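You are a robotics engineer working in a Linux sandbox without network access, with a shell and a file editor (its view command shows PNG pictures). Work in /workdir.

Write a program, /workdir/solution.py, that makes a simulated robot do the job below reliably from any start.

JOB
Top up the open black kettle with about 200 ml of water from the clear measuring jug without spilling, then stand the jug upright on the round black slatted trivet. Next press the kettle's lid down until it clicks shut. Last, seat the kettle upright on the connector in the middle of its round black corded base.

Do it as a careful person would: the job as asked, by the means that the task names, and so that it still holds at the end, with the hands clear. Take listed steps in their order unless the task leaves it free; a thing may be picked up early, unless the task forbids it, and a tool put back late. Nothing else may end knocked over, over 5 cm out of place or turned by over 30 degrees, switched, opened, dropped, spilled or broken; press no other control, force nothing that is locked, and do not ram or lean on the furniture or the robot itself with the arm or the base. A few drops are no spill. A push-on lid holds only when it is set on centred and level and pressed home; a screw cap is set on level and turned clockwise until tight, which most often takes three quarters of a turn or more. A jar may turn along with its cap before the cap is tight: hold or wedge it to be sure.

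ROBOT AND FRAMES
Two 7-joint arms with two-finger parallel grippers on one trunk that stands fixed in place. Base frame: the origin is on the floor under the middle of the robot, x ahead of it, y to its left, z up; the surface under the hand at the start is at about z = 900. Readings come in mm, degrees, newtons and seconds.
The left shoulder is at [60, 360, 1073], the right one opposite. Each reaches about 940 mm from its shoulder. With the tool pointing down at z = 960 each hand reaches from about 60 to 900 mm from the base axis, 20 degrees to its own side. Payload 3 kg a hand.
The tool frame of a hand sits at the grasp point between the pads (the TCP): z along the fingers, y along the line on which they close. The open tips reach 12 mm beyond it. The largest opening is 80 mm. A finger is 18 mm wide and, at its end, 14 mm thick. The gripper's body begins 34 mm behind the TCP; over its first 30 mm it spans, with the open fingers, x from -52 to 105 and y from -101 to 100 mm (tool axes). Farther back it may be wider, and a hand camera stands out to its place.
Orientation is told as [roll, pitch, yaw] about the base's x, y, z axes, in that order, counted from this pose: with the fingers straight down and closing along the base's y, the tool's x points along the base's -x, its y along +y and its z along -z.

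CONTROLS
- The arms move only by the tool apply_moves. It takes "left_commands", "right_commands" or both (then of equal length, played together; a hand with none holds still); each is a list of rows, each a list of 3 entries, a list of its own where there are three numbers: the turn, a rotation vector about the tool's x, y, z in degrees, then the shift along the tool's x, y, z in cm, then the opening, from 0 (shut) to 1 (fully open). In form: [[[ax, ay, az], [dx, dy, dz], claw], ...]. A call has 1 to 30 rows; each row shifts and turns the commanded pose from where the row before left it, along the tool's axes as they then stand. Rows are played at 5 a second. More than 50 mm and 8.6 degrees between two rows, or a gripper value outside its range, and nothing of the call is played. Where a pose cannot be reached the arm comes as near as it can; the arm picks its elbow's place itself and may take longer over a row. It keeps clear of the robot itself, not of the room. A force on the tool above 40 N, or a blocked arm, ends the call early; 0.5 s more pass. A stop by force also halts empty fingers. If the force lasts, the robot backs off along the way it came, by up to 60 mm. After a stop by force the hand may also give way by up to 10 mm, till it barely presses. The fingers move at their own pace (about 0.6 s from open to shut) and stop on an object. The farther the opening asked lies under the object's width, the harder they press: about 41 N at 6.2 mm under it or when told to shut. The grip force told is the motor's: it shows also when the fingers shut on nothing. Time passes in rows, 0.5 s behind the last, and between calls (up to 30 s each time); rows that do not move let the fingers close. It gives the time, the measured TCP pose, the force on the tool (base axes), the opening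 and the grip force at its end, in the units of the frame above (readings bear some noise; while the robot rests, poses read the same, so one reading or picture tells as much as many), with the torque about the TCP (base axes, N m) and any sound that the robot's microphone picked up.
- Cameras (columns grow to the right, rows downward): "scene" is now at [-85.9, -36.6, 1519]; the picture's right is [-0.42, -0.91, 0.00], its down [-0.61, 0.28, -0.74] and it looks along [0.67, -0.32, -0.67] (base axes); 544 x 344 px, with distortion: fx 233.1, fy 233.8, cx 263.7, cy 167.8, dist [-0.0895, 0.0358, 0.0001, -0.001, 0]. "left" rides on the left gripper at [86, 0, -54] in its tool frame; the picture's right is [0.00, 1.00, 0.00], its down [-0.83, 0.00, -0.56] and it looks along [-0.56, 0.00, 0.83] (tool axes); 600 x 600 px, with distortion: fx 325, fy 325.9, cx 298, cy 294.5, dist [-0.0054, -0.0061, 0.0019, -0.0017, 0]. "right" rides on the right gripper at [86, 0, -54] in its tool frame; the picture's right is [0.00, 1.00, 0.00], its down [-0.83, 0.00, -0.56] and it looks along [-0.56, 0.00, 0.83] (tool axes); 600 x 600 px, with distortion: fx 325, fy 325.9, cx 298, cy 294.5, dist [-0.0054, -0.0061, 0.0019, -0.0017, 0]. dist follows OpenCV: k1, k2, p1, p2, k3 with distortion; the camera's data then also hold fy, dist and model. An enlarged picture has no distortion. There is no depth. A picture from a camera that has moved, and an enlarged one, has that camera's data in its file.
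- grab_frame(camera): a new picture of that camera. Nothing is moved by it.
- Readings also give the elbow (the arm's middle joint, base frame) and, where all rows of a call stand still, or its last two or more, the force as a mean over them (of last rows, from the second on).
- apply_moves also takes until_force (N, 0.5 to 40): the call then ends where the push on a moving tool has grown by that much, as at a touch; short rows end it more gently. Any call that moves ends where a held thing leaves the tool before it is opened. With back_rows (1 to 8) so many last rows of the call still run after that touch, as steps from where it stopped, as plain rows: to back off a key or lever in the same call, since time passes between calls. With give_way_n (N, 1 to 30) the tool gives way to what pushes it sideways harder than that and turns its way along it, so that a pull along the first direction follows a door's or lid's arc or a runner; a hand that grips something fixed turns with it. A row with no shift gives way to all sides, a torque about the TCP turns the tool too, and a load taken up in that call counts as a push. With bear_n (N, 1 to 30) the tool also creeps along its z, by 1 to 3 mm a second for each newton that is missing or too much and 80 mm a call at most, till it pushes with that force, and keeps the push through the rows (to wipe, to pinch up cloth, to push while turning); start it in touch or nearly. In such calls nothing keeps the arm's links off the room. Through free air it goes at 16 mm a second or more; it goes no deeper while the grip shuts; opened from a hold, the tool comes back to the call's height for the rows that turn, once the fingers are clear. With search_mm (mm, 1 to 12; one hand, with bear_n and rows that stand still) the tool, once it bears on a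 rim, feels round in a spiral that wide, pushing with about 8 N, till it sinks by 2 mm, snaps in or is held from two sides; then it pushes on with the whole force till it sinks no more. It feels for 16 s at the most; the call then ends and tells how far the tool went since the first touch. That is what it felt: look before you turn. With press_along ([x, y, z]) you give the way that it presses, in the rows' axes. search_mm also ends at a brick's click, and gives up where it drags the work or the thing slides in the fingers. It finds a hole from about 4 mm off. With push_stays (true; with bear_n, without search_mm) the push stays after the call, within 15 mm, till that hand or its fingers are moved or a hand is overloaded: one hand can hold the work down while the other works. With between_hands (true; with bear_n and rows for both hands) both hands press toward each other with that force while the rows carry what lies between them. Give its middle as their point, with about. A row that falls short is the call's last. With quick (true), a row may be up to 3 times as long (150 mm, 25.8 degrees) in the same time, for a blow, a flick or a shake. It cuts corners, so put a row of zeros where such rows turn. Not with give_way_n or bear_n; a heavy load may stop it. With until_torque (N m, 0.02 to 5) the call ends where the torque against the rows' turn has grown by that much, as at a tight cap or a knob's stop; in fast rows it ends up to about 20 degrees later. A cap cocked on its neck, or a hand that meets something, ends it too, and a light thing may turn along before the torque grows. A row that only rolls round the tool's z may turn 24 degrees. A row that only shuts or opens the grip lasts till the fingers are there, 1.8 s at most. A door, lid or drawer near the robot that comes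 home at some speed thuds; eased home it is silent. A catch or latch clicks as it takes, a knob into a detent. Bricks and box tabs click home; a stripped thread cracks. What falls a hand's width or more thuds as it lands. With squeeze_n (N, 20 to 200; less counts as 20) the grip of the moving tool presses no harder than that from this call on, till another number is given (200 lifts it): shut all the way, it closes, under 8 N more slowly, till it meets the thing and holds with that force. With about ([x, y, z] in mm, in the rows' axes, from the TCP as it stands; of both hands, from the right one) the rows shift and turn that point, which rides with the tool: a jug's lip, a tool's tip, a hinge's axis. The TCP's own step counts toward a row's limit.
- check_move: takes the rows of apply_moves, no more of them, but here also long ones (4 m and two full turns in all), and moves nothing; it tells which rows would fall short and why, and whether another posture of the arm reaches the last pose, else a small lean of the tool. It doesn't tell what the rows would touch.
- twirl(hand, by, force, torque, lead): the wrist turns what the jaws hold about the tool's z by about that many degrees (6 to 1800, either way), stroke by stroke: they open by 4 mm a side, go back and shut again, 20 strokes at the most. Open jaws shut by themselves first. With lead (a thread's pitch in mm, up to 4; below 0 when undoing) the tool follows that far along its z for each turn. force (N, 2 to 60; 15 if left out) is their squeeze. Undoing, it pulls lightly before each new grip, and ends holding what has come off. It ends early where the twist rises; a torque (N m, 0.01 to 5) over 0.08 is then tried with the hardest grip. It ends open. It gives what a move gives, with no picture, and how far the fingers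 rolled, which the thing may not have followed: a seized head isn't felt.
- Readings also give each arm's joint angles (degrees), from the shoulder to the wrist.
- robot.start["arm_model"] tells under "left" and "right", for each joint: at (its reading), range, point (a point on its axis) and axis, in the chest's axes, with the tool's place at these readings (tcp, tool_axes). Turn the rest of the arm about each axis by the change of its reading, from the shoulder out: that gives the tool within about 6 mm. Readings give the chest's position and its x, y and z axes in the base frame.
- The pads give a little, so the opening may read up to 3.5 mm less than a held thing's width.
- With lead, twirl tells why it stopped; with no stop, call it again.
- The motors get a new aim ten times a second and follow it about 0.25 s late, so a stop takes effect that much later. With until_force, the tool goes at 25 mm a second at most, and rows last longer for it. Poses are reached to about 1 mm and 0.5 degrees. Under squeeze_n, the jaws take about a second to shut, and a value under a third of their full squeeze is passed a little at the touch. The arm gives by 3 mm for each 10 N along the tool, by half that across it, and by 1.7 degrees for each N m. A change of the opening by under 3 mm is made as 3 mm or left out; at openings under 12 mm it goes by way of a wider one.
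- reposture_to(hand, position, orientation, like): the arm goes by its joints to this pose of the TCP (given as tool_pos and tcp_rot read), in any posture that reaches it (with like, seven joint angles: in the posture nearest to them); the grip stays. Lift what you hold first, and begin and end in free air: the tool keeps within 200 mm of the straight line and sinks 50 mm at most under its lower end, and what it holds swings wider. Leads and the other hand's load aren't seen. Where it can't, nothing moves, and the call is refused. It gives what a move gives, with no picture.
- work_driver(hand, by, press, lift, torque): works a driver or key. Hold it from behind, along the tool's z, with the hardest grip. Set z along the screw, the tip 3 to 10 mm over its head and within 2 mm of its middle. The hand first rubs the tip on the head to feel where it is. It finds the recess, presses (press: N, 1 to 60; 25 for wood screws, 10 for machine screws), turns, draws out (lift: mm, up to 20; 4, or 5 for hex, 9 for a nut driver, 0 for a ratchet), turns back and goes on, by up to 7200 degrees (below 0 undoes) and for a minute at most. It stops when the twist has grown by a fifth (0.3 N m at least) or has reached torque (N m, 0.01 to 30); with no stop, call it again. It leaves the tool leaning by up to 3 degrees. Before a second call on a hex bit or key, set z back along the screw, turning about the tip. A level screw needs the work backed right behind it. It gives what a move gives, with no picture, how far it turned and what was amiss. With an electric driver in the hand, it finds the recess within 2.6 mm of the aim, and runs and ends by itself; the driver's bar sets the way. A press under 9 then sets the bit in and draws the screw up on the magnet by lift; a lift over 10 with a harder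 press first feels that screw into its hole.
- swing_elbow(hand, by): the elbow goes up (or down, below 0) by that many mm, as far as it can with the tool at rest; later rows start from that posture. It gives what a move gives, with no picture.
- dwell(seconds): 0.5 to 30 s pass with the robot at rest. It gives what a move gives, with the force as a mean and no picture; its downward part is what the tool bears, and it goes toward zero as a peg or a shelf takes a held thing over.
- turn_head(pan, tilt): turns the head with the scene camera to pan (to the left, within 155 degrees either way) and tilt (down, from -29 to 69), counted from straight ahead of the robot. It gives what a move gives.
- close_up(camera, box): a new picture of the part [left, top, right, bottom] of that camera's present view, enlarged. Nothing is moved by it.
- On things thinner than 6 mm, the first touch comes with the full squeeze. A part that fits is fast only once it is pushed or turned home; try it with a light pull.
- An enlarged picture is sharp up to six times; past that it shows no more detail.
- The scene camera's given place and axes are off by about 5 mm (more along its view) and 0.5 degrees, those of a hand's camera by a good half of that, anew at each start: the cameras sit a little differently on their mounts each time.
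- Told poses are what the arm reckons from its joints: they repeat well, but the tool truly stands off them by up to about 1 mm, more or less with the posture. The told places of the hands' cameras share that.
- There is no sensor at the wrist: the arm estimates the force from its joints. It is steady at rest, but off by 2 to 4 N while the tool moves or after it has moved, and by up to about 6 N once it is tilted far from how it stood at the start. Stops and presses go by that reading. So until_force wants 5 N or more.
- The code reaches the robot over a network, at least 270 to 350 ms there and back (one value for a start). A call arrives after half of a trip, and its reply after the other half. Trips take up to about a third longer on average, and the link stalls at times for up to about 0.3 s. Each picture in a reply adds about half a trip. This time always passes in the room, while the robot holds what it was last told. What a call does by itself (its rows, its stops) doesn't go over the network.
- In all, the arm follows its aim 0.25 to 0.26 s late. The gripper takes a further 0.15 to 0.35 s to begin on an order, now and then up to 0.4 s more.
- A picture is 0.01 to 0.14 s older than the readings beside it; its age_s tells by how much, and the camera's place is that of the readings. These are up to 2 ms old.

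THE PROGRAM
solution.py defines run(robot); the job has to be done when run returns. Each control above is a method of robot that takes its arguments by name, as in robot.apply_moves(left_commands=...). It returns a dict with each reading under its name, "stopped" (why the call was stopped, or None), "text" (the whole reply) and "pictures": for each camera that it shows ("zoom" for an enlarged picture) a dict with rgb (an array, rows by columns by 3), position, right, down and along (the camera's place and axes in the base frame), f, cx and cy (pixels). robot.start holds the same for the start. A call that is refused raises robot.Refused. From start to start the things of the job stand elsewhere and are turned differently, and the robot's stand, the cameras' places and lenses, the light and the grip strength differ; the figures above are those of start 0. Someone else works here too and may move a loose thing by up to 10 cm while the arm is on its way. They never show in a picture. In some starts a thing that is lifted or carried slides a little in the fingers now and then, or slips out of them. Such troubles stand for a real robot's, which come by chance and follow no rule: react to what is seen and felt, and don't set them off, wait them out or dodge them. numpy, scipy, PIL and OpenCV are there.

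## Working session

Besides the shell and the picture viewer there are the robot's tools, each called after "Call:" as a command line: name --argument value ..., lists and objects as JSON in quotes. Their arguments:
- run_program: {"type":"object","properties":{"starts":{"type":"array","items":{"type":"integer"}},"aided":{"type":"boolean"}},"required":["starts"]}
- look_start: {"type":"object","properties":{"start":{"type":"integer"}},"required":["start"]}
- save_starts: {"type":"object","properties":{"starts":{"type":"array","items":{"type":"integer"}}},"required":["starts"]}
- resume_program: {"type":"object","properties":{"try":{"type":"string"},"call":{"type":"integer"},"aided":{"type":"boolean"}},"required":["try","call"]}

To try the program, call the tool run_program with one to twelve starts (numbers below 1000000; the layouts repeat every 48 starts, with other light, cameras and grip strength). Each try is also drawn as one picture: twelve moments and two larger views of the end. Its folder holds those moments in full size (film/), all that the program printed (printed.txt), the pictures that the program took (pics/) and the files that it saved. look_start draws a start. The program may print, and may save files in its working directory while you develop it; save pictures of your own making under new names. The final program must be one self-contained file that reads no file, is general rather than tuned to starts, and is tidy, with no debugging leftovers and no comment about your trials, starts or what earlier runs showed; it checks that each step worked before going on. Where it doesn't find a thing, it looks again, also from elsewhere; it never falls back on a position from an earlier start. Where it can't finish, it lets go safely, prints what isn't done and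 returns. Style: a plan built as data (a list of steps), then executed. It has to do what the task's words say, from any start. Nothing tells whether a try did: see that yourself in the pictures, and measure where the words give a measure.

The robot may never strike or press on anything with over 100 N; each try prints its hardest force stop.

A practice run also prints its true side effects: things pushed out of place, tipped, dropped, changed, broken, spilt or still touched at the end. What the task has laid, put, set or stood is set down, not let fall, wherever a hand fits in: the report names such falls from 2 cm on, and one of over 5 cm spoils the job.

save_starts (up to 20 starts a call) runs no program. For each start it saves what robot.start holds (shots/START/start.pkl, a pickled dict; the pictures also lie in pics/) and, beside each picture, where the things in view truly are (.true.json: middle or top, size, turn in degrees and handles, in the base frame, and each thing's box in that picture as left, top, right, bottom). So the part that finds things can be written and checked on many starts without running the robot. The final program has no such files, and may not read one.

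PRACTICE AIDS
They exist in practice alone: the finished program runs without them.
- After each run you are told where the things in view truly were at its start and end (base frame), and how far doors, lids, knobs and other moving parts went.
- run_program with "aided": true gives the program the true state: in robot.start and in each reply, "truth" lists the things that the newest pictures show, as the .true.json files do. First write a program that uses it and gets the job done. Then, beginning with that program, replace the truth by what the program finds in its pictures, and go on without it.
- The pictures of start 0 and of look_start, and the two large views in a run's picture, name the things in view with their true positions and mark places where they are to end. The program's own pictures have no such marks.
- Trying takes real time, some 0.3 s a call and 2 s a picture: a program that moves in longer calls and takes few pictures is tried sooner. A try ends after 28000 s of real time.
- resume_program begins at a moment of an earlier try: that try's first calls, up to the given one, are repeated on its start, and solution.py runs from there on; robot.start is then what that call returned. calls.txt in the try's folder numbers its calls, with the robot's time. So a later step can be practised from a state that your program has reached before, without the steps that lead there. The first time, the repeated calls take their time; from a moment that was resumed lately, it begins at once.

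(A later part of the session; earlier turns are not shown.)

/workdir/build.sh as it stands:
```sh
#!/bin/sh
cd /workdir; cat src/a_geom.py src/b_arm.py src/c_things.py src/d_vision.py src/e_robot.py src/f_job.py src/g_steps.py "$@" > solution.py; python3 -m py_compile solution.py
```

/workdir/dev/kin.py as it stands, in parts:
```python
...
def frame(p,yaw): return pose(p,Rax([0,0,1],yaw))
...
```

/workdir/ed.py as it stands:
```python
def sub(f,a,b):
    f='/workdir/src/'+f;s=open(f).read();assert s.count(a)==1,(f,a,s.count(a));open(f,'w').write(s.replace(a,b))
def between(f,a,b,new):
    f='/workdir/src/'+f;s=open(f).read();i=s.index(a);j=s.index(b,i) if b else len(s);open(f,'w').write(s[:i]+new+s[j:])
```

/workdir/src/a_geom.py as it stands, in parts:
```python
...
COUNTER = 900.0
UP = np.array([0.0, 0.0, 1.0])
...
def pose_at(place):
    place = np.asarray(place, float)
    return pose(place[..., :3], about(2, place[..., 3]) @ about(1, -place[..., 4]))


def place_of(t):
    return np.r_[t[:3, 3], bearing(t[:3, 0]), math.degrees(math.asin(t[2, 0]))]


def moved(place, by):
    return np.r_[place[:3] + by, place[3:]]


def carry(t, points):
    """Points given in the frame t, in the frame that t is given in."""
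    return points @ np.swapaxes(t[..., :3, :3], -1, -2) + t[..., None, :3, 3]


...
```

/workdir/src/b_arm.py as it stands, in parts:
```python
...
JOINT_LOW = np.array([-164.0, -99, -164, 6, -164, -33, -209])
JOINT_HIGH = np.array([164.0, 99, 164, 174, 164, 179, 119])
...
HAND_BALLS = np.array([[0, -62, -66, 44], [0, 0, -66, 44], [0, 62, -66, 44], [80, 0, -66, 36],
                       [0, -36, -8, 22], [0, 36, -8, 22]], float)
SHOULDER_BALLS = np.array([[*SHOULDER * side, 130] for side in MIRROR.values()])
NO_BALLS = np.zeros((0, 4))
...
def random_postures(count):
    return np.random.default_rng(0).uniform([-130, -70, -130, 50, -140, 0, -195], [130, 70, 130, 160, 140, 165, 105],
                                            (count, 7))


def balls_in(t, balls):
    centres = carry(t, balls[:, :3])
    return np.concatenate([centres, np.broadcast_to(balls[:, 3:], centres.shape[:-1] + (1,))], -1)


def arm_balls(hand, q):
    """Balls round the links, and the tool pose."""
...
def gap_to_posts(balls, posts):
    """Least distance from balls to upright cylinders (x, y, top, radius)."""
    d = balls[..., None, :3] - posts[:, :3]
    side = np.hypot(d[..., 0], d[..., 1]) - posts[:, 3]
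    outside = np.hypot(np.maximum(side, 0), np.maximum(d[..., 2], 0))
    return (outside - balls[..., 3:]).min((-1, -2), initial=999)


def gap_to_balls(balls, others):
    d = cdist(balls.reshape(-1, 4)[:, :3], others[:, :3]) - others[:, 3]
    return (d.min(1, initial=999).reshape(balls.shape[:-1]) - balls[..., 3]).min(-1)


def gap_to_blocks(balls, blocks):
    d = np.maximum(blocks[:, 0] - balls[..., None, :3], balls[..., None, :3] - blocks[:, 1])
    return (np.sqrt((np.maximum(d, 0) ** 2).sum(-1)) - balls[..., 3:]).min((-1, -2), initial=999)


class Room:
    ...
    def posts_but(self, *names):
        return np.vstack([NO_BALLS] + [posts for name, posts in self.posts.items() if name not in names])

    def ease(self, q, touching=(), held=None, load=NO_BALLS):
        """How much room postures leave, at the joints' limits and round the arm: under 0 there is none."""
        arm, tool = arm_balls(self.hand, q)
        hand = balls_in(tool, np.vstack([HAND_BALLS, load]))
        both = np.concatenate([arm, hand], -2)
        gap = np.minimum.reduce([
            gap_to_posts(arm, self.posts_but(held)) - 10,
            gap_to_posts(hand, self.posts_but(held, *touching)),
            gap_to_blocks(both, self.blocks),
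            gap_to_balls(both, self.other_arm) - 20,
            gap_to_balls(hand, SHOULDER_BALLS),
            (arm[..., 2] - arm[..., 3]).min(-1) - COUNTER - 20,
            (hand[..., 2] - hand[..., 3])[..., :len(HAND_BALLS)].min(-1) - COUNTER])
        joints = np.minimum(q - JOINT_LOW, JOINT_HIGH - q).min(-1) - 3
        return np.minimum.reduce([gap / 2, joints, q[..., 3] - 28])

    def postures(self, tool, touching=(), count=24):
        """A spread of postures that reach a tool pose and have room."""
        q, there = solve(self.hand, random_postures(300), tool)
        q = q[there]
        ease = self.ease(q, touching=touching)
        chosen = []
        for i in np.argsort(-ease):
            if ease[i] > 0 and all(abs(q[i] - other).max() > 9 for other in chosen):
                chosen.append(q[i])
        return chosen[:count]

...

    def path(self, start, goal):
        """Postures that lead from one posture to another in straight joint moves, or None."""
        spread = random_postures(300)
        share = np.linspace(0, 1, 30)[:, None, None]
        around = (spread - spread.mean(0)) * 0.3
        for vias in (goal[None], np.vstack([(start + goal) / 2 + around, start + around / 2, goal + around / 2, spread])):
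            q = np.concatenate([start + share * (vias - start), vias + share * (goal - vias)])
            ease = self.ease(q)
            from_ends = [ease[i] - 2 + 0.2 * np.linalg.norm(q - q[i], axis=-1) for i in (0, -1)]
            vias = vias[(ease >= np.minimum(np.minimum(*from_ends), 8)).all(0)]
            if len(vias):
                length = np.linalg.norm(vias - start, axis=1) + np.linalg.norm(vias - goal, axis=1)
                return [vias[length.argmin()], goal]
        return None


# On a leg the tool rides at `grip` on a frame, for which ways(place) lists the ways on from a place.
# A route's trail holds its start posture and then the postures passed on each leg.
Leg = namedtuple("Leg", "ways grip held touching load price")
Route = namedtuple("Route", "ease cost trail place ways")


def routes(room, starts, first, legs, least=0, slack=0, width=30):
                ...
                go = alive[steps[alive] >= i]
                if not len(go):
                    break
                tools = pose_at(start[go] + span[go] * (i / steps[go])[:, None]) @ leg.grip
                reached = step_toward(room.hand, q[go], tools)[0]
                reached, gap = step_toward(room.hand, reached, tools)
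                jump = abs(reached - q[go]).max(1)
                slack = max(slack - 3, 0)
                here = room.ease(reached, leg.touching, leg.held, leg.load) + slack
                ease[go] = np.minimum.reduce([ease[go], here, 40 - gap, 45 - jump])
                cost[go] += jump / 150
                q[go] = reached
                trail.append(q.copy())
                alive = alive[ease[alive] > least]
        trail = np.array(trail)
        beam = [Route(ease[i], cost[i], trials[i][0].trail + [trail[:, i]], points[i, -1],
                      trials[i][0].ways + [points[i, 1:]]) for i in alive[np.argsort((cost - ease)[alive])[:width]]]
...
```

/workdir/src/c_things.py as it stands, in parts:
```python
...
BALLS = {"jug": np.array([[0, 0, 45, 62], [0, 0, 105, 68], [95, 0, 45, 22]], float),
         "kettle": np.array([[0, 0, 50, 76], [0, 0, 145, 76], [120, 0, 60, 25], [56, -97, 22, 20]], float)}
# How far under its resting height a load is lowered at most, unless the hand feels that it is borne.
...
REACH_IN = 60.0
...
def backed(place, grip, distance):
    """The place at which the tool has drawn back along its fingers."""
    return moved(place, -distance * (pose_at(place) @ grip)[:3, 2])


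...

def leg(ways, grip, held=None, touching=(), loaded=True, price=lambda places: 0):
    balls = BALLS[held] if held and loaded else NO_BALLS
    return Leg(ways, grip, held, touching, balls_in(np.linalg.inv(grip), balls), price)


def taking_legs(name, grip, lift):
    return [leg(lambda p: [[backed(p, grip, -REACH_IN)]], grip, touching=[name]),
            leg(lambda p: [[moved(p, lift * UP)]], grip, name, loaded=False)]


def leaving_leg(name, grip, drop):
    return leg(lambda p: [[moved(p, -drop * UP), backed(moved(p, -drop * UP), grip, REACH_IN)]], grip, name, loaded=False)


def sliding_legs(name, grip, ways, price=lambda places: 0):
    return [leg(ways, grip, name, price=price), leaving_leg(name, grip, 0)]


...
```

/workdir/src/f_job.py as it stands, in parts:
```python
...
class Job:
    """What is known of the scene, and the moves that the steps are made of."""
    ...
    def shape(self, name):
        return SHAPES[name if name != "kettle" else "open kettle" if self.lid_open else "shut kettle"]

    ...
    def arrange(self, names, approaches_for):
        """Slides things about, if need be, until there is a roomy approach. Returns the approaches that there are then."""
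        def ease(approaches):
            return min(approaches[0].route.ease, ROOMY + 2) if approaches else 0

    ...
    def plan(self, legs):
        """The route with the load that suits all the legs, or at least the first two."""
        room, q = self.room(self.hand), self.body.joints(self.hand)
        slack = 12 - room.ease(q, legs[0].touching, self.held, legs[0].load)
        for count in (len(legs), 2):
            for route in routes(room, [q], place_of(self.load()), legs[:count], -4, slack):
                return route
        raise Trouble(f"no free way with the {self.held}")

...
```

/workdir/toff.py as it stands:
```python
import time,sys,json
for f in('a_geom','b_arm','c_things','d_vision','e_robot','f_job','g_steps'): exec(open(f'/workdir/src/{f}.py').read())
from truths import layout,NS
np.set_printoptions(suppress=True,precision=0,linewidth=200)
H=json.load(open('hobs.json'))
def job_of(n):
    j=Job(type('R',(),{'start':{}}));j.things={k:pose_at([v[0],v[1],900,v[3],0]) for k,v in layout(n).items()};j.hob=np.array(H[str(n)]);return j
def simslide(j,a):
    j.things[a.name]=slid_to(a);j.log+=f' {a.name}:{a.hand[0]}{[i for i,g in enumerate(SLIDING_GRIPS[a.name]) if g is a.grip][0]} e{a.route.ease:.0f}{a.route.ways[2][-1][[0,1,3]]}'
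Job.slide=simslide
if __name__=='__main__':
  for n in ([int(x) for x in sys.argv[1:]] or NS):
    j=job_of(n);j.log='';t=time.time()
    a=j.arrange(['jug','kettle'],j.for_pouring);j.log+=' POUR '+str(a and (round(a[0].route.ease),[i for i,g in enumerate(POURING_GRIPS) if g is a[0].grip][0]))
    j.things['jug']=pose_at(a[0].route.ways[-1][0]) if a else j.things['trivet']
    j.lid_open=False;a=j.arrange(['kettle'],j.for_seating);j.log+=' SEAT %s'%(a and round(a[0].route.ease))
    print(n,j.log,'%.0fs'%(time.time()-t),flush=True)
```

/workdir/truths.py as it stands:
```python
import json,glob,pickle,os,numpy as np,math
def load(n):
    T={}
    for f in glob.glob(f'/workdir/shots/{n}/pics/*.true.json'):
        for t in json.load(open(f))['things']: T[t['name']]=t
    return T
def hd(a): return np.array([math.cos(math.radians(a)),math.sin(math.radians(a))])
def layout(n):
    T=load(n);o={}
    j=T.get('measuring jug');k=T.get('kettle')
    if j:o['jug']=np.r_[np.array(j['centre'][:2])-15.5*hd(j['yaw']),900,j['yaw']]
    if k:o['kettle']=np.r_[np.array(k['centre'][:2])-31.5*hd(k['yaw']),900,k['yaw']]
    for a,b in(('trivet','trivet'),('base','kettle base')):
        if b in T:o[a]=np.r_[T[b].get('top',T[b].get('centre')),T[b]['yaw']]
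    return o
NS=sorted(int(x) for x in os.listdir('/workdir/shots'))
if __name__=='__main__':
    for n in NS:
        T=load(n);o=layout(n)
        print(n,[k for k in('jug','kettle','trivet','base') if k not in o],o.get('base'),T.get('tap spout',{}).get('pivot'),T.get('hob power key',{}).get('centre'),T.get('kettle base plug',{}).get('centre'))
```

```bash
cd /workdir; cat src/d_vision.py
```

```text
# ---------------------------------------------------------------- seeing
# Each thing is found by laying the edges of its shape on the edges in the pictures.

def ring(radius, z, count=40):
    return heading(np.linspace(0, 360, count, endpoint=False)) * np.reshape(radius, (-1, 1)) + z * UP


def spouted_ring(radius, z, spout, count=72):
    off_spout = np.linspace(-180, 180, count, endpoint=False)
    return ring(radius + spout * np.exp(-(off_spout / 17.2) ** 2), z, count)


def turned(profile):
    return np.vstack([ring(radius, z) for radius, z in profile])


def box(low, high):
    return np.array([[x, y, z] for x in (low[0], high[0]) for y in (low[1], high[1]) for z in (low[2], high[2])], float)


def tube(points, radius):
    ball = np.vstack([ring(radius * math.cos(a), radius * math.sin(a), 12) for a in np.linspace(-1.3, 1.3, 7)])
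    return [np.vstack([ball + a, ball + b]) for a, b in zip(points, points[1:])]


def jug_bore(z):
    return 47.5 + 0.069 * z


def jug_scale():
    """Points on the jug's red scale: its lines, and the figures beside the long ones."""
    marks = [(120.2, 70), (107, 102), (93.5, 79), (79.3, 102), (64.8, 79), (49.7, 102)]
    return np.vstack([heading(-np.arange(first, 111.5, 2.0)) * (jug_bore(z) + 2.2) + z * UP for z, first in marks])


def lid_frame(angle):
    return pose([63, 0, 198], about(1, angle))


def kettle_solids(lid_angle):
    handle = [(62, 179), (100, 179), (120, 163), (125, 120), (126, 65), (113, 46), (80, 36)]
    lid = [turned([(52, -8), (59, 0), (36, 5)]).clip([-42.5, -60, -60], 60) + [-62, 0, 0],
           turned([(12.3, 18), (12.3, 21.5), (8, 26)]) + [-75, 0, 0]]
    return ([turned([(76.5, 0), (78.8, 5), (69.6, 100), (57.5, 196)]),
             np.vstack([spouted_ring(57.5, 196, 18.5)[32:41], [-62, 0, 157]]),
             carry(pose_at([0, 0, 0, -60, 0]), box((97, -12, 20), (125.5, 12, 24)))]
            + tube(np.insert(handle, 1, 0, axis=1), 11.4) + [carry(lid_frame(lid_angle), part) for part in lid])


def both_fingers(parts, width):
    return [(np.array(part, float) + [0, width / 2, 0]) * [1, side, 1] for part in parts for side in (1, -1)]


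def hand_solids(width):
    fingers = [box((-10, -1, -10), (10, 16, 12.5)),
               np.vstack([box((-11, 5, -14), (10, 18, -6)), box((-13, 4, -40), (13, 30, -24))])]
    return both_fingers(fingers, width) + [box((-34, -60, -60), (24, 60, -34))]


# The borders on a finger, in the tool frame with the pad's face at y = 0.
FINGER_BORDERS = [[(8.0, 2.0, 10.4), (8.1, 13.0, 10.6)], [(8.4, 9.6, 9.5), (8.5, 9.6, -4.0)],
                  [(8.6, 14.5, 9.0), (8.9, 14.4, -4.5)], [(6.4, 8.8, -4.9), (-8.6, 8.6, -5.1)],
                  [(-9.4, 7.5, -4.9), (-9.0, 1.5, -5.0)], [(8.5, 16.6, -6.1), (10.6, 24.2, -21.0)],
                  [(-10.0, 9.0, -6.2), (-10.6, 16.9, -20.5)], [(9.4, 12.2, -22.9), (-7.6, 11.7, -23.2)]]
# A shape has dark solids, seen by their outline; thin lines, dark or light; or borders of any contrast.
# It may bear red marks.
SHAPES = {
    "jug": {"lines": [np.vstack([spouted_ring(58.75, 144.5, 12)] * 2)[:73]], "marks": [jug_scale()]},
    "open kettle": {"solids": kettle_solids(82)},
    "shut kettle": {"solids": kettle_solids(0)},
    "trivet": {"solids": [turned([(88, 11), (90, 14.5), (88, 18)])]},
    "base": {"solids": [turned([(88, 2), (90, 5), (90, 22)])]},
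    "hob": {"solids": [box((0, -580, 2), (470, 0, 4))]},
}
# How far a standing thing may be from a first guess, along and about its own axes. The base may lie on its cord.
LEEWAY = {"jug": [20, 20, 0, 0, 0, 3], "kettle": [20, 20, 0, 0, 0, 20], "trivet": [20, 20, 0, 0, 0, 0],
          "base": [20, 20, 4, 3, 3, 0], "hob": [20, 20, 0, 0, 0, 0]}


def shape_in(t, shape):
    return {kind: [carry(t, part) for part in parts] for kind, parts in shape.items()}


class View:
    """A picture, the camera's true pose, and a mask of the parts that are not to be trusted."""

    def __init__(self, picture, mount=np.eye(4)):
        axes = np.column_stack([picture["right"], picture["down"], picture["along"]])
        self.told = pose(picture["position"], Rotation.from_matrix(axes).as_matrix())
        self.pose = self.told @ mount
        self.focal = np.array([picture["f"], picture.get("fy", picture["f"])])
        self.centre = np.array([picture["cx"], picture["cy"]])
        self.lens = picture.get("dist", np.zeros(5))
        self.rgb = cv2.GaussianBlur(picture["rgb"].astype(np.float32), (0, 0), 0.6)
        self.light = self.rgb.max(2)
        self.red = cv2.GaussianBlur(np.log((self.rgb[..., 0] + 15) / (self.rgb[..., 1] + 15)), (0, 0), 1)
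        self.clear = np.ones(self.light.shape, np.uint8)

    def project(self, points):
        p = (points - self.pose[:3, 3]) @ self.pose[:3, :3]
        xy = (p[..., :2] / np.maximum(p[..., 2:], 5)).clip(-1.6, 1.6)
        x, y, r2 = xy[..., :1], xy[..., 1:], (xy ** 2).sum(-1, keepdims=True)
        k1, k2, p1, p2 = self.lens[:4]
        bent = xy * (1 + k1 * r2 + k2 * r2 ** 2 + 2 * p1 * y + 2 * p2 * x) + r2 * [p2, p1]
        return self.centre + self.focal * bent

    def draw(self, mask, points, value):
        if ((points - self.pose[:3, 3]) @ self.pose[:3, 2]).max() > 20:
            cv2.fillConvexPoly(mask, cv2.convexHull(np.round(self.project(points)).astype(np.int32)), value)

    def hide(self, solids):
        for points in solids:
            self.draw(self.clear, points, 0)

    def hide_balls(self, balls):
        self.hide([tube([ball[:3]] * 2, 1.08 * ball[3])[0] for ball in balls
                   if (ball[:3] - self.pose[:3, 3]) @ self.pose[:3, 2] > ball[3] / 2])

    def sample(self, image, pixels):
        flat = pixels.reshape(-1, pixels.shape[-2], 2).astype(np.float32)
        values = np.vstack([cv2.remap(image, part, None, cv2.INTER_LINEAR)
                            for part in np.array_split(flat, len(flat) // 30000 + 1)])
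        return values.reshape(pixels.shape[:-1] + image.shape[2:])

    def sees(self, pixels, normals):
        return (self.sample(self.clear, pixels + 3 * normals) > 0) & (self.sample(self.clear, pixels - 3 * normals) > 0)


def spread_along(points, pixels, spacing):
    """Points at an even spacing along a line as it is pictured, and its normals there."""
    steps = np.diff(pixels, axis=0)
    ends = np.r_[0, np.cumsum(np.linalg.norm(steps, axis=1) + 1e-9)]
    at = np.arange(spacing / 2, ends[-1], spacing)
    i = np.searchsorted(ends, at) - 1
    share = ((at - ends[i]) / (ends[i + 1] - ends[i]))[:, None]
    return points[i] + share * (points[i + 1] - points[i]), unit(steps[i])[:, ::-1] * [1, -1]


def edges(shape, t, view, spacing=4.0):
    """Points of a shape that show as edges in a view, in its own frame, and their outward normals in the picture."""
    found = [spread_along(line, view.project(carry(t, line)), spacing)
             for line in shape.get("lines", []) + shape.get("borders", [])]
    covered = np.zeros(view.light.shape, np.uint8)
    for solid in shape.get("solids", []):
        pixels = view.project(carry(t, solid))
        hull = cv2.convexHull(pixels.astype(np.float32), returnPoints=False)[:, 0]
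        hull = np.r_[hull, hull[0]]
        found.append(spread_along(solid[hull], pixels[hull], spacing))
        view.draw(covered, carry(t, solid), 1)
    points, normals = (np.vstack(part) for part in zip(*found))
    if not len(points):
        return points, normals
    outside = view.sample(covered, view.project(carry(t, points)) + 3 * normals) == 0
    return points[outside], normals[outside]


def contrast(shape, view, pixels, normals, gap):
    """How much the picture looks like the shape's kind of edge at these pixels, from 0 to 1, and in grey levels."""
    inner, outer = (view.sample(view.light, pixels + side * gap * normals) for side in (-1, 1))
    change = abs(outer - inner) if "borders" in shape else outer - inner
    if "lines" in shape:
        line = sum(view.sample(view.light, pixels + side * gap * normals) for side in (-0.3, 0, 0.3)) / 3
        change = np.maximum(np.minimum(inner, outer) - line, 0.6 * (line - np.maximum(inner, outer)))
    return np.maximum(change, 0) / (np.maximum(inner, outer) + 25), change


def pixels_per_mm(view, points):
    return view.focal[0] / np.median(np.linalg.norm(points - view.pose[:3, 3], axis=-1))


def matches(shape, t, view, reach):
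    """Edge points of the shape, their normals, the nearest edges found in the picture, and how clear these are."""
    points, normals = edges(shape, t, view)
    pixels = view.project(carry(t, points))
    seen = view.sees(pixels, normals) if len(points) else np.zeros(0, bool)
    points, normals, pixels = points[seen], normals[seen], pixels[seen]
    if not len(points):
        return points, normals, pixels, np.zeros(0)
    offsets = np.arange(-reach, reach + 0.1, 0.25)
    probes = pixels[:, None] + offsets[:, None] * normals[:, None]
    gap = max(2.2, 2.6 * pixels_per_mm(view, carry(t, points))) if "lines" in shape else 1.2
    strength, change = contrast(shape, view, probes, normals[:, None], gap)
    peak = np.zeros(change.shape, bool)
    peak[:, 1:-1] = (change[:, 1:-1] >= change[:, :-2]) & (change[:, 1:-1] > change[:, 2:])
    worth = peak * np.minimum(strength, 0.35) * (1 - 0.5 * (offsets / reach) ** 2)
    best, row = worth.argmax(1), np.arange(len(points))
    return points, normals, probes[row, best], np.clip(peak[row, best] * strength[row, best] / 0.12 - 0.3, 0, 1)


def nudged(t, change):
    return t @ pose(change[..., :3], Rotation.from_rotvec(change[..., 3:], degrees=True).as_matrix())


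def refine(shape, guess, views, leeway, reaches=(9, 7, 5, 4, 3, 3)):
    """The pose that lays the shape's edges best on the pictures, the share of them that fit, and their count.

    leeway says how far the pose may be from the guess, along and about the thing's own axes.
    """
    change, leeway = np.zeros(6), np.maximum(leeway, 1e-4)
    for reach in reaches:
        pairs = [(view, *matches(shape, nudged(guess, change), view, reach)) for view in views]
        clearness = np.concatenate([pair[4] for pair in pairs])

        def misses(c):
            return np.concatenate([((view.project(carry(nudged(guess, c), points)) - found) * normals).sum(1)
                                   for view, points, normals, found, _ in pairs])

        for _ in range(3):
            miss = misses(change)
            slope = np.column_stack([(misses(change + 0.05 * e) - miss) / 0.05 for e in np.eye(6)])
            weight = 0.3 * clearness / (1 + (miss / (0.25 * reach)) ** 2)
            change -= np.linalg.solve(slope.T * weight @ slope + np.diag(leeway ** -2.0),
                                      slope.T * weight @ miss + change / leeway ** 2)
    fitting = (clearness > 0.3) & (abs(misses(change)) < 2)
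    return nudged(guess, change), fitting.sum() / max(len(fitting), 1), len(fitting)


def likeness(shape, t, nearby, views):
    """A rough score for each of many poses near t."""
    score, total = np.zeros(len(nearby)), 10
    for view in views:
        points, normals = edges(shape, t, view, 8)
        if len(points):
            scale = pixels_per_mm(view, carry(t, points))
            pixels = view.project(carry(nearby, points))
            if "lines" in shape:
                gap = max(2.4, 2.6 * scale)
                strength = np.max([contrast(shape, view, pixels + side * gap * normals, normals, gap)[0]
                                   for side in (-0.6, 0, 0.6)], 0).clip(0, 0.25)
            else:
                strength = contrast(shape, view, pixels, normals, np.clip(6 * scale, 4, 12))[0].clip(0, 0.6)
            seen = view.sees(pixels, normals)
            score, total = score + (strength * seen).sum(1), total + (0.25 + 0.75 * seen).sum(1)
    return score / total


def marks_on(shape, poses, views):
    """How well a shape's marks, if it has any, show in some poses: from 0 to 1."""
    score = np.zeros(np.shape(poses)[:-2])
    for view, points in itertools.product(views, shape.get("marks", [])):
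        under, on, over = (view.sample(view.red, view.project(carry(poses, points + z * UP))) for z in (-6.5, 0, 6.5))
        score += ((on - np.maximum(under, over)) / 0.06).clip(0, 1).mean(-1) / len(views)
    return score


def search(shape, leeway, views, low, high, z):
    """Fits (pose, share, count) of an upright shape between two corners of the counter, the likeliest first."""
    step = 5 if "lines" in shape else 10
    near = pose(grid(*[np.arange(-40, 40, step) + step / 2] * 2, [0]))
    found, yaws = [], range(0, 360, 20) if leeway[5] >= 20 else [0]
    for x, y, yaw in grid(np.arange(low[0], high[0], 80) + 40, np.arange(low[1], high[1], 80) + 40, yaws):
        t = pose_at([x, y, z, yaw, 0])
        score = likeness(shape, t, near @ t, views)
        found.append((score.max(), near[score.argmax()] @ t))
    chosen = []
    for _, t in sorted(found, key=lambda f: -f[0]):
        if len(chosen) < 8 and all(math.dist(t[:2, 3], c[:2, 3]) > 25 or abs(turn_between(t, c)[2]) > 25 for c in chosen):
            chosen.append(t)
    fits = [settle(shape, leeway, t, views) for t in chosen]
    return sorted(fits, key=merit, reverse=True)


def merit(fit):
    return fit[1] * fit[2] / (fit[2] + 30)


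def settle(shape, leeway, guess, views):
    """The best upright fit close to a guess. A marked shape is otherwise almost round, so it may face anywhere."""
    if "marks" in shape:
        guess = refine(shape, guess, views, leeway)[0]
        facings = nudged(guess, grid([0], [0], [0], [0], [0], range(0, 360, 4)))
        score = [likeness(shape, t, t[None], views)[0] for t in facings] + 0.1 * marks_on(shape, facings, views)
        guess = facings[score.argmax()]
    elif leeway[5]:
        nearby = nudged(guess, grid([-3, 0, 3], [-3, 0, 3], [0], [0], [0], np.arange(-12, 13, 3)))
        guess = nearby[likeness(shape, guess, nearby, views).argmax()]
    offsets = grid([0, -6, 6], [0, -6, 6], [0], [0], [0], [0])[:9 if leeway[2] else 1]
    return max((refine(shape, t, views, leeway) for t in nudged(guess, offsets)), key=merit)


def in_hand(shape, play, taken, grip, tool, views):
    """The pose and share of a held thing's fit. Since it was taken it may have sagged, and seldom slid, within its play."""
    pivot = pose(taken[:3, 3])
    shape = shape_in(np.linalg.inv(pivot), shape)
    first, last = (tool @ np.linalg.inv(g) @ pivot for g in (taken, grip))
    slides = [np.arange(-14, 15, 2) if leeway >= 2 else [0] for leeway in play[:3]]
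    sags = np.arange(-33, 12, 1.0)
    tried = [(0.0, last[None]), (0.02, nudged(first, grid([0], [0], [0], [0], sags, [0]))),
             (0.02, nudged(last, grid([0], [0], [0], [0], sags, [0]))),
             (0.1, nudged(first, grid(*slides, [0], sags, [0])))]
    fits = []
    for doubt, poses in tried:
        guess = poses[(likeness(shape, last, poses, views) + 0.3 * marks_on(shape, poses, views)).argmax()]
        t, share, _ = refine(shape, guess, views, np.maximum(play, [1, 1, 1, 0.4, 0.4, 0.4]), (10, 7, 5, 4, 3))
        change = np.r_[(np.linalg.inv(guess) @ t)[:3, 3], turn_between(guess, t)] * np.sign(play)
        fits.append((share + marks_on(shape, t, views) - doubt, nudged(guess, change) @ np.linalg.inv(pivot), share))
    return max(fits, key=lambda fit: fit[0])[1:]


def stripes_on(t, views):
    """How strongly a dark disc is striped."""
    across = np.arange(-46, 46.1, 2)
    points = carry(t, grid(across, across, [18]))
    stripes = []
    for view in views:
        pixels = view.project(points)
        if view.sample(view.clear, pixels).mean() > 0.9:
            patch = view.sample(view.light, pixels).reshape(len(across), -1)
            stripes.append(abs(patch - cv2.GaussianBlur(patch, (0, 0), 4)).mean() / np.median(view.light))
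    return max(stripes, default=0)


def water_edge(jug, view, levels):
    """How well the water's edge shows at each of some levels on the jug's axis."""
    around = heading(np.arange(0, 360, 3))
    depth = levels[:, None] - jug_bore(levels)[:, None] * (around @ jug[2, :3]) / jug[2, 2]
    pixels = view.project(carry(jug, (jug_bore(depth) + 0.2)[..., None] * around + depth[..., None] * UP))
    normals = unit(pixels - pixels.mean(1, keepdims=True))
    inner, outer = (np.log(view.sample(view.rgb, pixels + side * 1.5 * normals) + 10) for side in (-1, 1))
    darker = outer - inner
    return (darker[..., 0].clip(0, 0.25) + 2 * (darker[..., 0] - darker[..., 2]).clip(-0.05, 0.08)).mean(1)


def water_in(jug, view, least, most):
    """The volume within bounds that suits a view of the jug best, and how clearly it shows."""
    levels = np.arange(4, 100, 0.25)
    volumes = math.pi * (levels - 3.5) * jug_bore((levels + 3.5) / 2) ** 2 / 1000
    score = water_edge(jug, view, levels) * (volumes > least) * (volumes < most)
    return volumes[score.argmax()], score.max()


def true_mount(pictures, width):
    """Where a hand's camera really sits, from where it is told to, judged by the fingers in its pictures."""
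    shape = shape_in(np.linalg.inv(CAMERA_MOUNT), {"borders": both_fingers(FINGER_BORDERS, width)})
    views = [View({**picture, "position": np.zeros(3), "right": [1, 0, 0], "down": [0, 1, 0], "along": UP})
             for picture in pictures]
    shifts = grid(*[np.arange(-11, 11.1, 0.8)] * 2, np.arange(-15, 15.1, 1.5))[:, None]
    points, normals = edges(shape, np.eye(4), views[0], 8)
    score = np.min([contrast(shape, view, view.project(points + shifts), normals, 2.5)[0] for view in views], 0)
    guess = pose(shifts[np.minimum(score, 0.3).sum(1).argmax(), 0])
    return np.linalg.inv(refine(shape, guess, views, [5, 5, 5, 0.3, 0.3, 0.3], (4, 3, 3, 2.5))[0])
```

```bash
cd /workdir; cp -r src old/src3; cat > /tmp/e.py <<'EOF'
from ed import *
between('b_arm.py','    def ease(self, q,','    def postures(self','''    def ease(self, q, touching=(), held=None, load=NO_BALLS, bulk=NO_BALLS):
        """How much room postures leave, at the joints' limits and round the arm: under 0 there is none.

        The balls of a load, which has to keep clear of the room, and of a bulk, which the arm has to, are in the tool frame.
        """
        arm, tool = arm_balls(self.hand, q)
        hand = balls_in(tool, np.vstack([HAND_BALLS, load]))
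        both = np.concatenate([arm, hand], -2)
        gap = np.minimum.reduce([
            gap_to_posts(arm, self.posts_but(held)) - 10,
            gap_to_posts(hand, self.posts_but(held, *touching)),
            gap_to_blocks(both, self.blocks),
            gap_to_balls(both, self.other_arm) - 20,
            gap_to_balls(hand, SHOULDER_BALLS),
            gap_to_balls(balls_in(np.linalg.inv(tool), arm[..., :-2, :]), bulk) - 10,
            (arm[..., 2] - arm[..., 3]).min(-1) - COUNTER - 20,
            (hand[..., 2] - hand[..., 3])[..., :len(HAND_BALLS)].min(-1) - COUNTER])
        joints = np.minimum(q - JOINT_LOW, JOINT_HIGH - q).min(-1) - 3
        return np.minimum.reduce([gap / 2, joints, q[..., 3] - 28])

''')
sub('b_arm.py','''    centres = carry(t, balls[:, :3])
    return np.concatenate([centres, np.broadcast_to(balls[:, 3:], centres.shape[:-1] + (1,))], -1)''',
'''    centres = carry(t, balls[..., :3])
    return np.concatenate([centres, np.broadcast_to(balls[..., 3:], centres.shape[:-1] + (1,))], -1)''')
between('b_arm.py','    def path(self','# On a leg the tool','''    def path(self, start, goal):
        """Postures that lead from one posture to another in up to three straight joint moves, or None."""
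        ends = np.array([start, goal])
        at_ends = self.ease(ends)

        def free(a, b):
            q = a + np.linspace(0, 1, 30)[:, None, None] * (b - a)
            least = (at_ends - 2 + 0.2 * np.linalg.norm(q[..., None, :] - ends, axis=-1)).min(-1)
            return (self.ease(q) >= np.minimum(least, 8)).all(0)

        if free(start, goal)[0]:
            return [goal]
        spread = random_postures(300)
        around = (spread - spread.mean(0)) * 0.3
        vias = np.vstack([ends.mean(0) + around, start + around / 2, goal + around / 2, spread])
        firsts, lasts = vias[free(start, vias)], vias[free(vias, goal)]
        i, j = np.unravel_index(np.argsort(cdist(firsts, lasts), None)[:900], (len(firsts), len(lasts)))
        paths = [[a, b, goal] for a, b, ok in zip(firsts[i], lasts[j], free(firsts[i], lasts[j])) if ok]
        return min(paths, key=lambda path: np.linalg.norm(np.diff([start, *path], axis=0), axis=1).sum(), default=None)


''')
sub('b_arm.py','"ways grip held touching load price"','"ways grip touching held load bulk price"')
sub('b_arm.py','room.ease(reached, leg.touching, leg.held, leg.load) + slack','room.ease(reached, leg.touching, leg.held, leg.load, leg.bulk) + slack')
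sub('c_things.py','[120, 0, 60, 25], [56, -97, 22, 20]], float)}','[120, 0, 60, 25], [56, -97, 22, 20],\n                             [62, 0, 258, 60]], float)}')
between('c_things.py','def leg(ways','def taking_legs','''def leg(ways, grip, held=None, touching=(), loaded=True, price=lambda places: 0):
    bulk = balls_in(np.linalg.inv(grip), BALLS[held]) if held else NO_BALLS
    return Leg(ways, grip, touching, held, bulk if loaded else NO_BALLS, bulk, price)


''')
between('c_things.py','def leaving_leg','def sliding_legs','''def leaving_leg(name, grip, drop):
    leaving = leg(lambda p: [[moved(p, -drop * UP), backed(moved(p, -drop * UP), grip, REACH_IN)]], grip, name, loaded=False)
    return leaving._replace(bulk=np.vstack([leaving.bulk, leaving.bulk + [0, 0, REACH_IN, 0]]))


''')
sub('f_job.py','room.ease(q, legs[0].touching, self.held, legs[0].load)','room.ease(q, legs[0].touching, self.held, legs[0].load, legs[0].bulk)')
EOF
PYTHONPATH=. python3 /tmp/e.py; export OMP_NUM_THREADS=1; (python3 toff.py 0 1 2 3 4 5 6 7 8 9 10 11 12 13 14 15 16 17 18 20 21 22 23 24 > /tmp/a.out &  python3 toff.py 25 26 27 28 29 30 31 32 33 34 35 36 37 38 39 40 41 42 43 44 45 46 47 > /tmp/b.out; wait); cat /tmp/a.out /tmp/b.out > toff2.out; diff <(sed 's/ [0-9]*s$//' toff.out) <(sed 's/ [0-9]*s$//' toff2.out) | grep '^>'
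```

```text
> 0  jug:r3 e20[ 380. -280.  -27.] POUR (14, 1) SEAT 14
> 1  kettle:l3 e5[ 460.   50. -251.] POUR (10, 1) SEAT 14
> 2  kettle:l3 e4[ 400.   50. -246.] POUR (17, 0) SEAT 14
> 3  jug:l1 e10[ 380. -280.   51.] POUR (10, 0) kettle:l3 e17[460.  50. 103.] SEAT 14
> 4  jug:l0 e20[ 386. -210.  -36.] POUR (13, 0) SEAT 10
> 5  kettle:r3 e9[ 400.   50. -203.] POUR (17, 0) SEAT 14
> 6  POUR (13, 0) SEAT 2
> 7  POUR (5, 1) SEAT 14
> 8  POUR (14, 0) kettle:l2 e12[415.  74.  95.] SEAT 11
> 9  jug:l0 e7[ 352. -284.  -14.] POUR (14, 1) SEAT 14
> 10  POUR (9, 1) SEAT 14
> 11  POUR (16, 0) SEAT 14
> 12  POUR [] SEAT []
> 13  POUR (8, 1) kettle:l3 e18[370.  22.  90.] SEAT 12
> 14  jug:r1 e13[ 386. -280.  -22.] POUR (10, 0) SEAT 14
> 15  kettle:l0 e11[400.  50. 102.] POUR (13, 0) SEAT 14
> 17  jug:l0 e20[ 380. -210.  -20.] POUR (9, 0) SEAT 8
> 18  POUR (9, 0) kettle:l3 e15[396.  16.  95.] SEAT 8
> 20  kettle:l2 e5[400.  50. 107.] POUR (18, 0) SEAT 14
> 21  POUR (7, 0) kettle:l2 e13[460.  50.  99.] SEAT 14
> 22  POUR (18, 0) kettle:l3 e15[436.  46. 107.] SEAT 14
> 23  POUR (7, 1) kettle:r3 e7[ 400.  -20. -221.] SEAT 9
> 25  POUR (14, 0) SEAT 14
> 26  POUR (15, 0) SEAT 14
> 27  POUR (9, 1) SEAT 14
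> 28  POUR (13, 1) SEAT 14
> 29  POUR (17, 0) SEAT 14
> 30  POUR (16, 0) kettle:l2 e16[460.  50.  99.] SEAT 14
> 32  POUR (9, 1) SEAT 6
> 33  kettle:l2 e6[446.  50. 100.] POUR (12, 1) SEAT 14
> 34  jug:r0 e1[ 380. -280.   16.] POUR (14, 1) kettle:r1 e5[ 460.   50. -160.] SEAT 14
> 35  POUR (8, 0) SEAT 14
> 37  kettle:l0 e11[496.  50. 111.] POUR (14, 0) SEAT 10
> 38  POUR (18, 0) SEAT 14
> 39  kettle:l3 e3[ 400.   50. -254.] POUR (14, 1) SEAT 14
> 41  jug:r0 e20[ 380. -280.   48.] kettle:r1 e10[420.  73. 106.] POUR (14, 0) SEAT 9
> 42  POUR (15, 0) SEAT 11
> 44  kettle:l1 e2[ 400.  -20. -241.] jug:r1 e2[ 380. -280.  -25.] POUR (16, 0) SEAT 11
> 45  POUR (14, 1) kettle:r3 e3[ 400.   50. -228.] SEAT 9
> 47  jug:l0 e7[ 343. -271.   11.] POUR (18, 0) SEAT 14
```

```bash
cd /workdir; cat > /tmp/t1.py <<'EOF'
import sys;sys.path.insert(0,'/workdir')
import numpy as np
for f in('a_geom','b_arm','c_things','d_vision','e_robot','f_job','g_steps'): exec(open(f'/workdir/old/src3/{f}.py').read())
from truths import layout
import json
np.set_printoptions(suppress=True,precision=0,linewidth=200)
H=json.load(open('hobs.json'))
for n in (1,0,5,2):
  j=Job(type('R',(),{'start':{}}));j.things={k:pose_at([v[0],v[1],900,v[3],0]) for k,v in layout(n).items()};j.hob=np.array(H[str(n)])
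  def sl(j,a):
    print(n,a.name,a.hand,a.route.ways[2])
    B=np.vstack([BALLS['kettle'],[62,0,258,60]])
    for q in a.route.trail[3][::2]:
        arm,tool=arm_balls(a.hand,q);t=tool@np.linalg.inv(a.grip)
        b=balls_in(t,B);d=cdist(arm[:,:3],b[:,:3])-arm[:,3:]-b[:,3]
        print(place_of(t)[[0,1,3]],q,'body',d[2:7,:4].min(1),'lid',d[2:7,4])
    raise StopIteration
  Job.slide=sl
  try: j.arrange(['jug','kettle'],j.for_pouring)
  except StopIteration: pass
EOF
OMP_NUM_THREADS=1 python3 /tmp/t1.py
```

```text
1 kettle left [[400.  50. 900. 109.   0.]]
[ 479.  207. -111.] [  41.  -18.   11.  159. -108.   73. -125.] body [421. 354. 262. 171. 109.] lid [379. 296. 206. 121.  71.]
[473. 195. -93.] [  42.   -4.   14.  145.  -91.   88. -129.] body [363. 311. 227. 150. 108.] lid [329. 257. 174. 101.  72.]
[467. 182. -76.] [  42.    9.   15.  129.  -79.  102. -131.] body [302. 265. 190. 128. 107.] lid [275. 215. 139.  80.  72.]
[460. 170. -58.] [  43.   21.   13.  112.  -70.  116. -132.] body [242. 219. 153. 106. 106.] lid [223. 171. 103.  59.  73.]
[454. 157. -41.] [  42.   31.   10.   95.  -62.  128. -132.] body [182. 173. 117.  87. 106.] lid [173. 128.  67.  40.  73.]
[448. 144. -23.] [  42.   41.    6.   79.  -54.  140. -131.] body [124. 127.  82.  69. 107.] lid [125.  84.  30.  21.  72.]
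[441. 132.  -5.] [  39.   49.    2.   63.  -44.  151. -129.] body [ 69.  83.  49.  54. 108.] lid [80. 38. -9.  2. 72.]
[435. 119.  12.] [  36.   56.   -3.   50.  -28.  161. -120.] body [ 29.  52.  28.  47. 111.] lid [ 42.  -5. -50. -14.  70.]
[428. 107.  30.] [  34.   54.  -14.   53.    1.  164. -101.] body [ 41.  62.  39.  57. 119.] lid [ 27. -20. -66. -20.  68.]
[422.  94.  47.] [ 37.  47. -28.  70.  25. 158. -86.] body [ 91. 100.  69.  73. 124.] lid [ 44.   3. -43. -12.  69.]
[416.  81.  65.] [ 42.  38. -38.  89.  41. 150. -76.] body [149. 144. 103.  91. 128.] lid [78. 39. -9.  2. 71.]
[410.  69.  83.] [ 48.  27. -46. 110.  53. 139. -67.] body [216. 197. 144. 113. 130.] lid [130.  89.  34.  24.  74.]
[403.  56. 100.] [ 57.  11. -53. 130.  62. 122. -58.] body [304. 268. 200. 145. 132.] lid [207. 160.  95.  57.  77.]
[400.  50. 109.] [ 60.   0. -55. 139.  66. 110. -54.] body [359. 314. 236. 166. 133.] lid [261. 208. 135.  81.  78.]
0 kettle left [[375.  56. 900.  92.   0.]]
[351.  62. -48.] [  82.   33.  -20.   94.  -47.  125. -135.] body [182. 180. 123.  89. 105.] lid [176. 142.  79.  47.  74.]
[354.  62. -31.] [  77.   41.  -24.   82.  -38.  135. -136.] body [132. 141.  92.  72. 105.] lid [135. 107.  50.  31.  74.]
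[357.  61. -13.] [  71.   48.  -28.   71.  -28.  145. -135.] body [ 85. 101.  62.  58. 105.] lid [94. 68. 17. 15. 73.]
[360.  60.   5.] [  65.   53.  -33.   64.  -15.  154. -130.] body [ 52.  71.  40.  49. 107.] lid [ 57.  30. -17.  -0.  72.]
[363.  59.  22.] [  61.   54.  -41.   65.    3.  159. -120.] body [ 46.  60.  34.  49. 111.] lid [ 36.   2. -43. -12.  70.]
[366.  59.  39.] [  63.   53.  -53.   75.   21.  161. -110.] body [ 61.  65.  39.  54. 115.] lid [ 32.  -8. -54. -16.  68.]
[369.  58.  57.] [  67.   53.  -65.   88.   37.  161. -102.] body [ 80.  73.  46.  59. 119.] lid [ 37. -11. -57. -17.  68.]
[372.  57.  75.] [ 74.  54. -78. 104.  52. 162. -94.] body [ 97.  77.  51.  63. 121.] lid [ 46. -12. -58. -17.  68.]
[375.  56.  92.] [ 81.  59. -89. 121.  67. 164. -86.] body [110.  77.  52.  66. 125.] lid [ 56. -15. -60. -17.  69.]
[375.  56.  92.] [ 81.  59. -89. 121.  67. 164. -86.] body [110.  77.  52.  66. 125.] lid [ 56. -15. -60. -17.  69.]
[375.  56.  92.] [ 81.  59. -89. 121.  67. 164. -86.] body [110.  77.  52.  66. 125.] lid [ 56. -15. -60. -17.  69.]
[375.  56.  92.] [ 81.  59. -89. 121.  67. 164. -86.] body [110.  77.  52.  66. 125.] lid [ 56. -15. -60. -17.  69.]
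[375.  56.  92.] [ 81.  59. -89. 121.  67. 164. -86.] body [110.  77.  52.  66. 125.] lid [ 56. -15. -60. -17.  69.]
[375.  56.  92.] [ 81.  59. -89. 121.  67. 164. -86.] body [110.  77.  52.  66. 125.] lid [ 56. -15. -60. -17.  69.]
5 kettle left [[400.  50. 900.  97.   0.]]
[486. 166. -63.] [  59.   20.   -7.  113.  -71.  107. -135.] body [275. 247. 175. 118. 105.] lid [258. 204. 130.  76.  73.]
[476. 153. -45.] [  58.   31.   -9.   96.  -60.  119. -137.] body [215. 202. 139.  98. 104.] lid [211. 166.  99.  58.  74.]
[467. 140. -27.] [  55.   42.  -12.   79.  -51.  131. -139.] body [151. 151.  99.  76. 104.] lid [160. 123.  63.  39.  75.]
[457. 127. -10.] [  51.   52.  -15.   61.  -42.  145. -140.] body [ 84.  95.  56.  54. 103.] lid [109.  73.  22.  19.  75.]
[448. 114.   8.] [  45.   61.  -19.   45.  -31.  159. -137.] body [ 23.  39.  15.  37. 104.] lid [ 61.  18. -25.  -2.  74.]
[438. 101.  26.] [  41.   63.  -27.   41.   -6.  168. -120.] body [  9.  23.   8.  38. 111.] lid [ 28. -26. -70. -20.  70.]
[429.  89.  44.] [  46.   57.  -44.   60.   23.  165. -103.] body [ 50.  54.  33.  53. 118.] lid [ 28. -24. -70. -21.  68.]
[419.  76.  61.] [ 55.  52. -58.  81.  42. 162. -93.] body [ 90.  81.  54.  65. 122.] lid [ 43. -11. -56. -17.  68.]
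[410.  63.  79.] [ 66.  48. -71. 102.  58. 158. -83.] body [129. 107.  75.  76. 125.] lid [ 66.   8. -38. -10.  70.]
[400.  50.  97.] [ 80.  46. -85. 124.  73. 152. -72.] body [174. 138.  99.  90. 129.] lid [ 99.  36. -12.   2.  72.]
[400.  50.  97.] [ 80.  46. -85. 124.  73. 152. -72.] body [174. 138.  99.  90. 129.] lid [ 99.  36. -12.   2.  72.]
[400.  50.  97.] [ 80.  46. -85. 124.  73. 152. -72.] body [174. 138.  99.  90. 129.] lid [ 99.  36. -12.   2.  72.]
[400.  50.  97.] [ 80.  46. -85. 124.  73. 152. -72.] body [174. 138.  99.  90. 129.] lid [ 99.  36. -12.   2.  72.]
2 kettle right [[400.  50. 900.  94.   0.]]
[ 432.  192. -146.] [-73.   8. 136. 132. -30.  35.  50.] body [539. 464. 359. 249. 155.] lid [454. 371. 266. 156.  64.]
[ 430.  181. -128.] [-72.  15. 129. 137. -27.  30.  25.] body [552. 474. 368. 257. 162.] lid [464. 378. 273. 164.  72.]
[ 427.  171. -110.] [-66.  22. 118. 138. -23.  30.  -3.] body [551. 477. 371. 260. 164.] lid [466. 382. 277. 168.  75.]
[425. 160. -93.] [-58.  30. 106. 134. -21.  37. -27.] body [542. 472. 367. 256. 161.] lid [460. 381. 276. 166.  72.]
[423. 150. -75.] [-49.  37.  97. 125. -22.  48. -47.] body [517. 457. 354. 247. 156.] lid [444. 373. 268. 158.  65.]
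[420. 139. -57.] [-39.  44.  90. 114. -23.  60. -64.] body [476. 430. 331. 230. 150.] lid [417. 355. 251. 145.  57.]
[418. 129. -39.] [-28.  50.  85. 100. -25.  74. -80.] body [421. 389. 297. 207. 144.] lid [377. 325. 225. 124.  48.]
[415. 118. -22.] [-16.  54.  81.  86. -28.  87. -95.] body [355. 337. 255. 179. 137.] lid [330. 286. 191.  98.  38.]
[413. 108.  -4.] [  -4.   58.   77.   70.  -33.  100. -111.] body [283. 278. 206. 148. 130.] lid [277. 240. 150.  67.  28.]
[411.  97.  14.] [   9.   61.   74.   55.  -38.  111. -128.] body [212. 215. 156. 116. 123.] lid [227. 193. 106.  34.  17.]
[408.  87.  32.] [  22.   63.   71.   42.  -44.  120. -146.] body [156. 161. 112.  90. 118.] lid [189. 151.  67.   4.   8.]
[406.  76.  50.] [  27.   62.   70.   41.  -49.  123. -162.] body [137. 137.  93.  78. 114.] lid [176. 132.  47. -12.   3.]
[404.  66.  67.] [  24.   59.   72.   53.  -52.  121. -173.] body [147. 141.  95.  79. 113.] lid [181. 133.  48. -13.   1.]
[401.  55.  85.] [  19.   56.   76.   68.  -55.  117. -183.] body [169. 156. 106.  85. 113.] lid [193. 141.  56.  -8.   1.]
```

```bash
cd /workdir; cat > /tmp/e.py <<'EOF'
from ed import *
sub('b_arm.py','arm[..., :-2, :]), bulk) - 10,','arm[..., :6, :]), bulk),')
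sub('c_things.py','[62, 0, 258, 60]], float)}','[60, 0, 292, 24], [58, -38, 268, 20], [58, 38, 268, 20]], float)}')
EOF
PYTHONPATH=. python3 /tmp/e.py; export OMP_NUM_THREADS=1; (python3 toff.py 0 1 2 3 4 5 6 7 8 9 10 11 12 13 14 15 16 17 18 20 21 22 23 24 > /tmp/a.out &  python3 toff.py 25 26 27 28 29 30 31 32 33 34 35 36 37 38 39 40 41 42 43 44 45 46 47 > /tmp/b.out; wait); cat /tmp/a.out /tmp/b.out > toff2.out; diff <(sed 's/ [0-9]*s$//' toff.out) <(sed 's/ [0-9]*s$//' toff2.out) | grep '^>'
```

```text
> 0  kettle:r3 e7[351.  62.  92.] POUR (18, 0) SEAT 8
> 1  kettle:l3 e5[ 460.   50. -251.] POUR (10, 1) SEAT 14
> 2  kettle:l3 e4[ 400.   50. -246.] POUR (17, 0) SEAT 14
> 3  jug:l1 e10[ 380. -280.   51.] POUR (10, 0) kettle:l3 e19[460.  50. 103.] SEAT 14
> 4  jug:l0 e20[ 386. -210.  -36.] POUR (13, 0) SEAT 12
> 5  kettle:r3 e3[400. -20.  97.] POUR (9, 1) SEAT 14
> 6  POUR (13, 0) SEAT 2
> 7  POUR (5, 1) SEAT 14
> 8  POUR (14, 0) kettle:l3 e18[415.  74.  95.] SEAT 11
> 9  jug:l0 e7[ 352. -284.  -14.] POUR (14, 1) SEAT 14
> 10  POUR (9, 1) SEAT 14
> 11  POUR (16, 0) SEAT 14
> 12  POUR [] SEAT []
> 13  POUR (8, 1) kettle:l3 e19[400.  50.  90.] SEAT 14
> 14  jug:r1 e13[ 386. -280.  -22.] POUR (10, 0) SEAT 14
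> 15  kettle:l0 e11[400.  50. 102.] POUR (13, 0) SEAT 14
> 17  jug:l0 e20[ 380. -210.  -20.] POUR (9, 0) SEAT 8
> 18  POUR (9, 0) kettle:l3 e19[396.  16.  95.] SEAT 8
> 20  kettle:l2 e8[400.  50.  87.] POUR (18, 0) SEAT 14
> 21  POUR (7, 0) kettle:l3 e16[400.  50.  99.] SEAT 14
> 22  POUR (18, 0) kettle:l3 e19[436.  46.  87.] SEAT 14
> 23  POUR (7, 1) kettle:l3 e12[400.  50.  99.] SEAT 9
> 25  POUR (14, 0) SEAT 14
> 26  POUR (15, 0) SEAT 14
> 27  POUR (9, 1) SEAT 14
> 28  POUR (13, 1) SEAT 14
> 29  POUR (17, 0) SEAT 14
> 30  POUR (16, 0) kettle:l3 e19[460.  50.  99.] SEAT 14
> 32  POUR (9, 1) SEAT 6
> 33  kettle:l2 e10[446.  50. 100.] POUR (12, 1) SEAT 14
> 34  jug:r0 e1[ 380. -280.   16.] POUR (14, 1) kettle:l3 e4[400.  50. 100.] SEAT 10
> 35  POUR (8, 0) SEAT 14
> 37  kettle:l0 e11[496.  50. 111.] POUR (14, 0) SEAT 10
> 38  POUR (18, 0) SEAT 14
> 39  kettle:l3 e3[ 400.   50. -254.] POUR (14, 1) SEAT 14
> 41  jug:r0 e20[ 380. -280.   48.] POUR (5, 0) SEAT 9
> 42  POUR (15, 0) SEAT 11
> 44  kettle:l2 e5[460.  50.  99.] jug:r1 e2[ 380. -280.  -25.] POUR (18, 0) SEAT 14
> 45  POUR (14, 1) kettle:l3 e8[387.  74.  92.] SEAT 9
> 47  jug:l0 e7[ 343. -271.   11.] POUR (18, 0) SEAT 14
```

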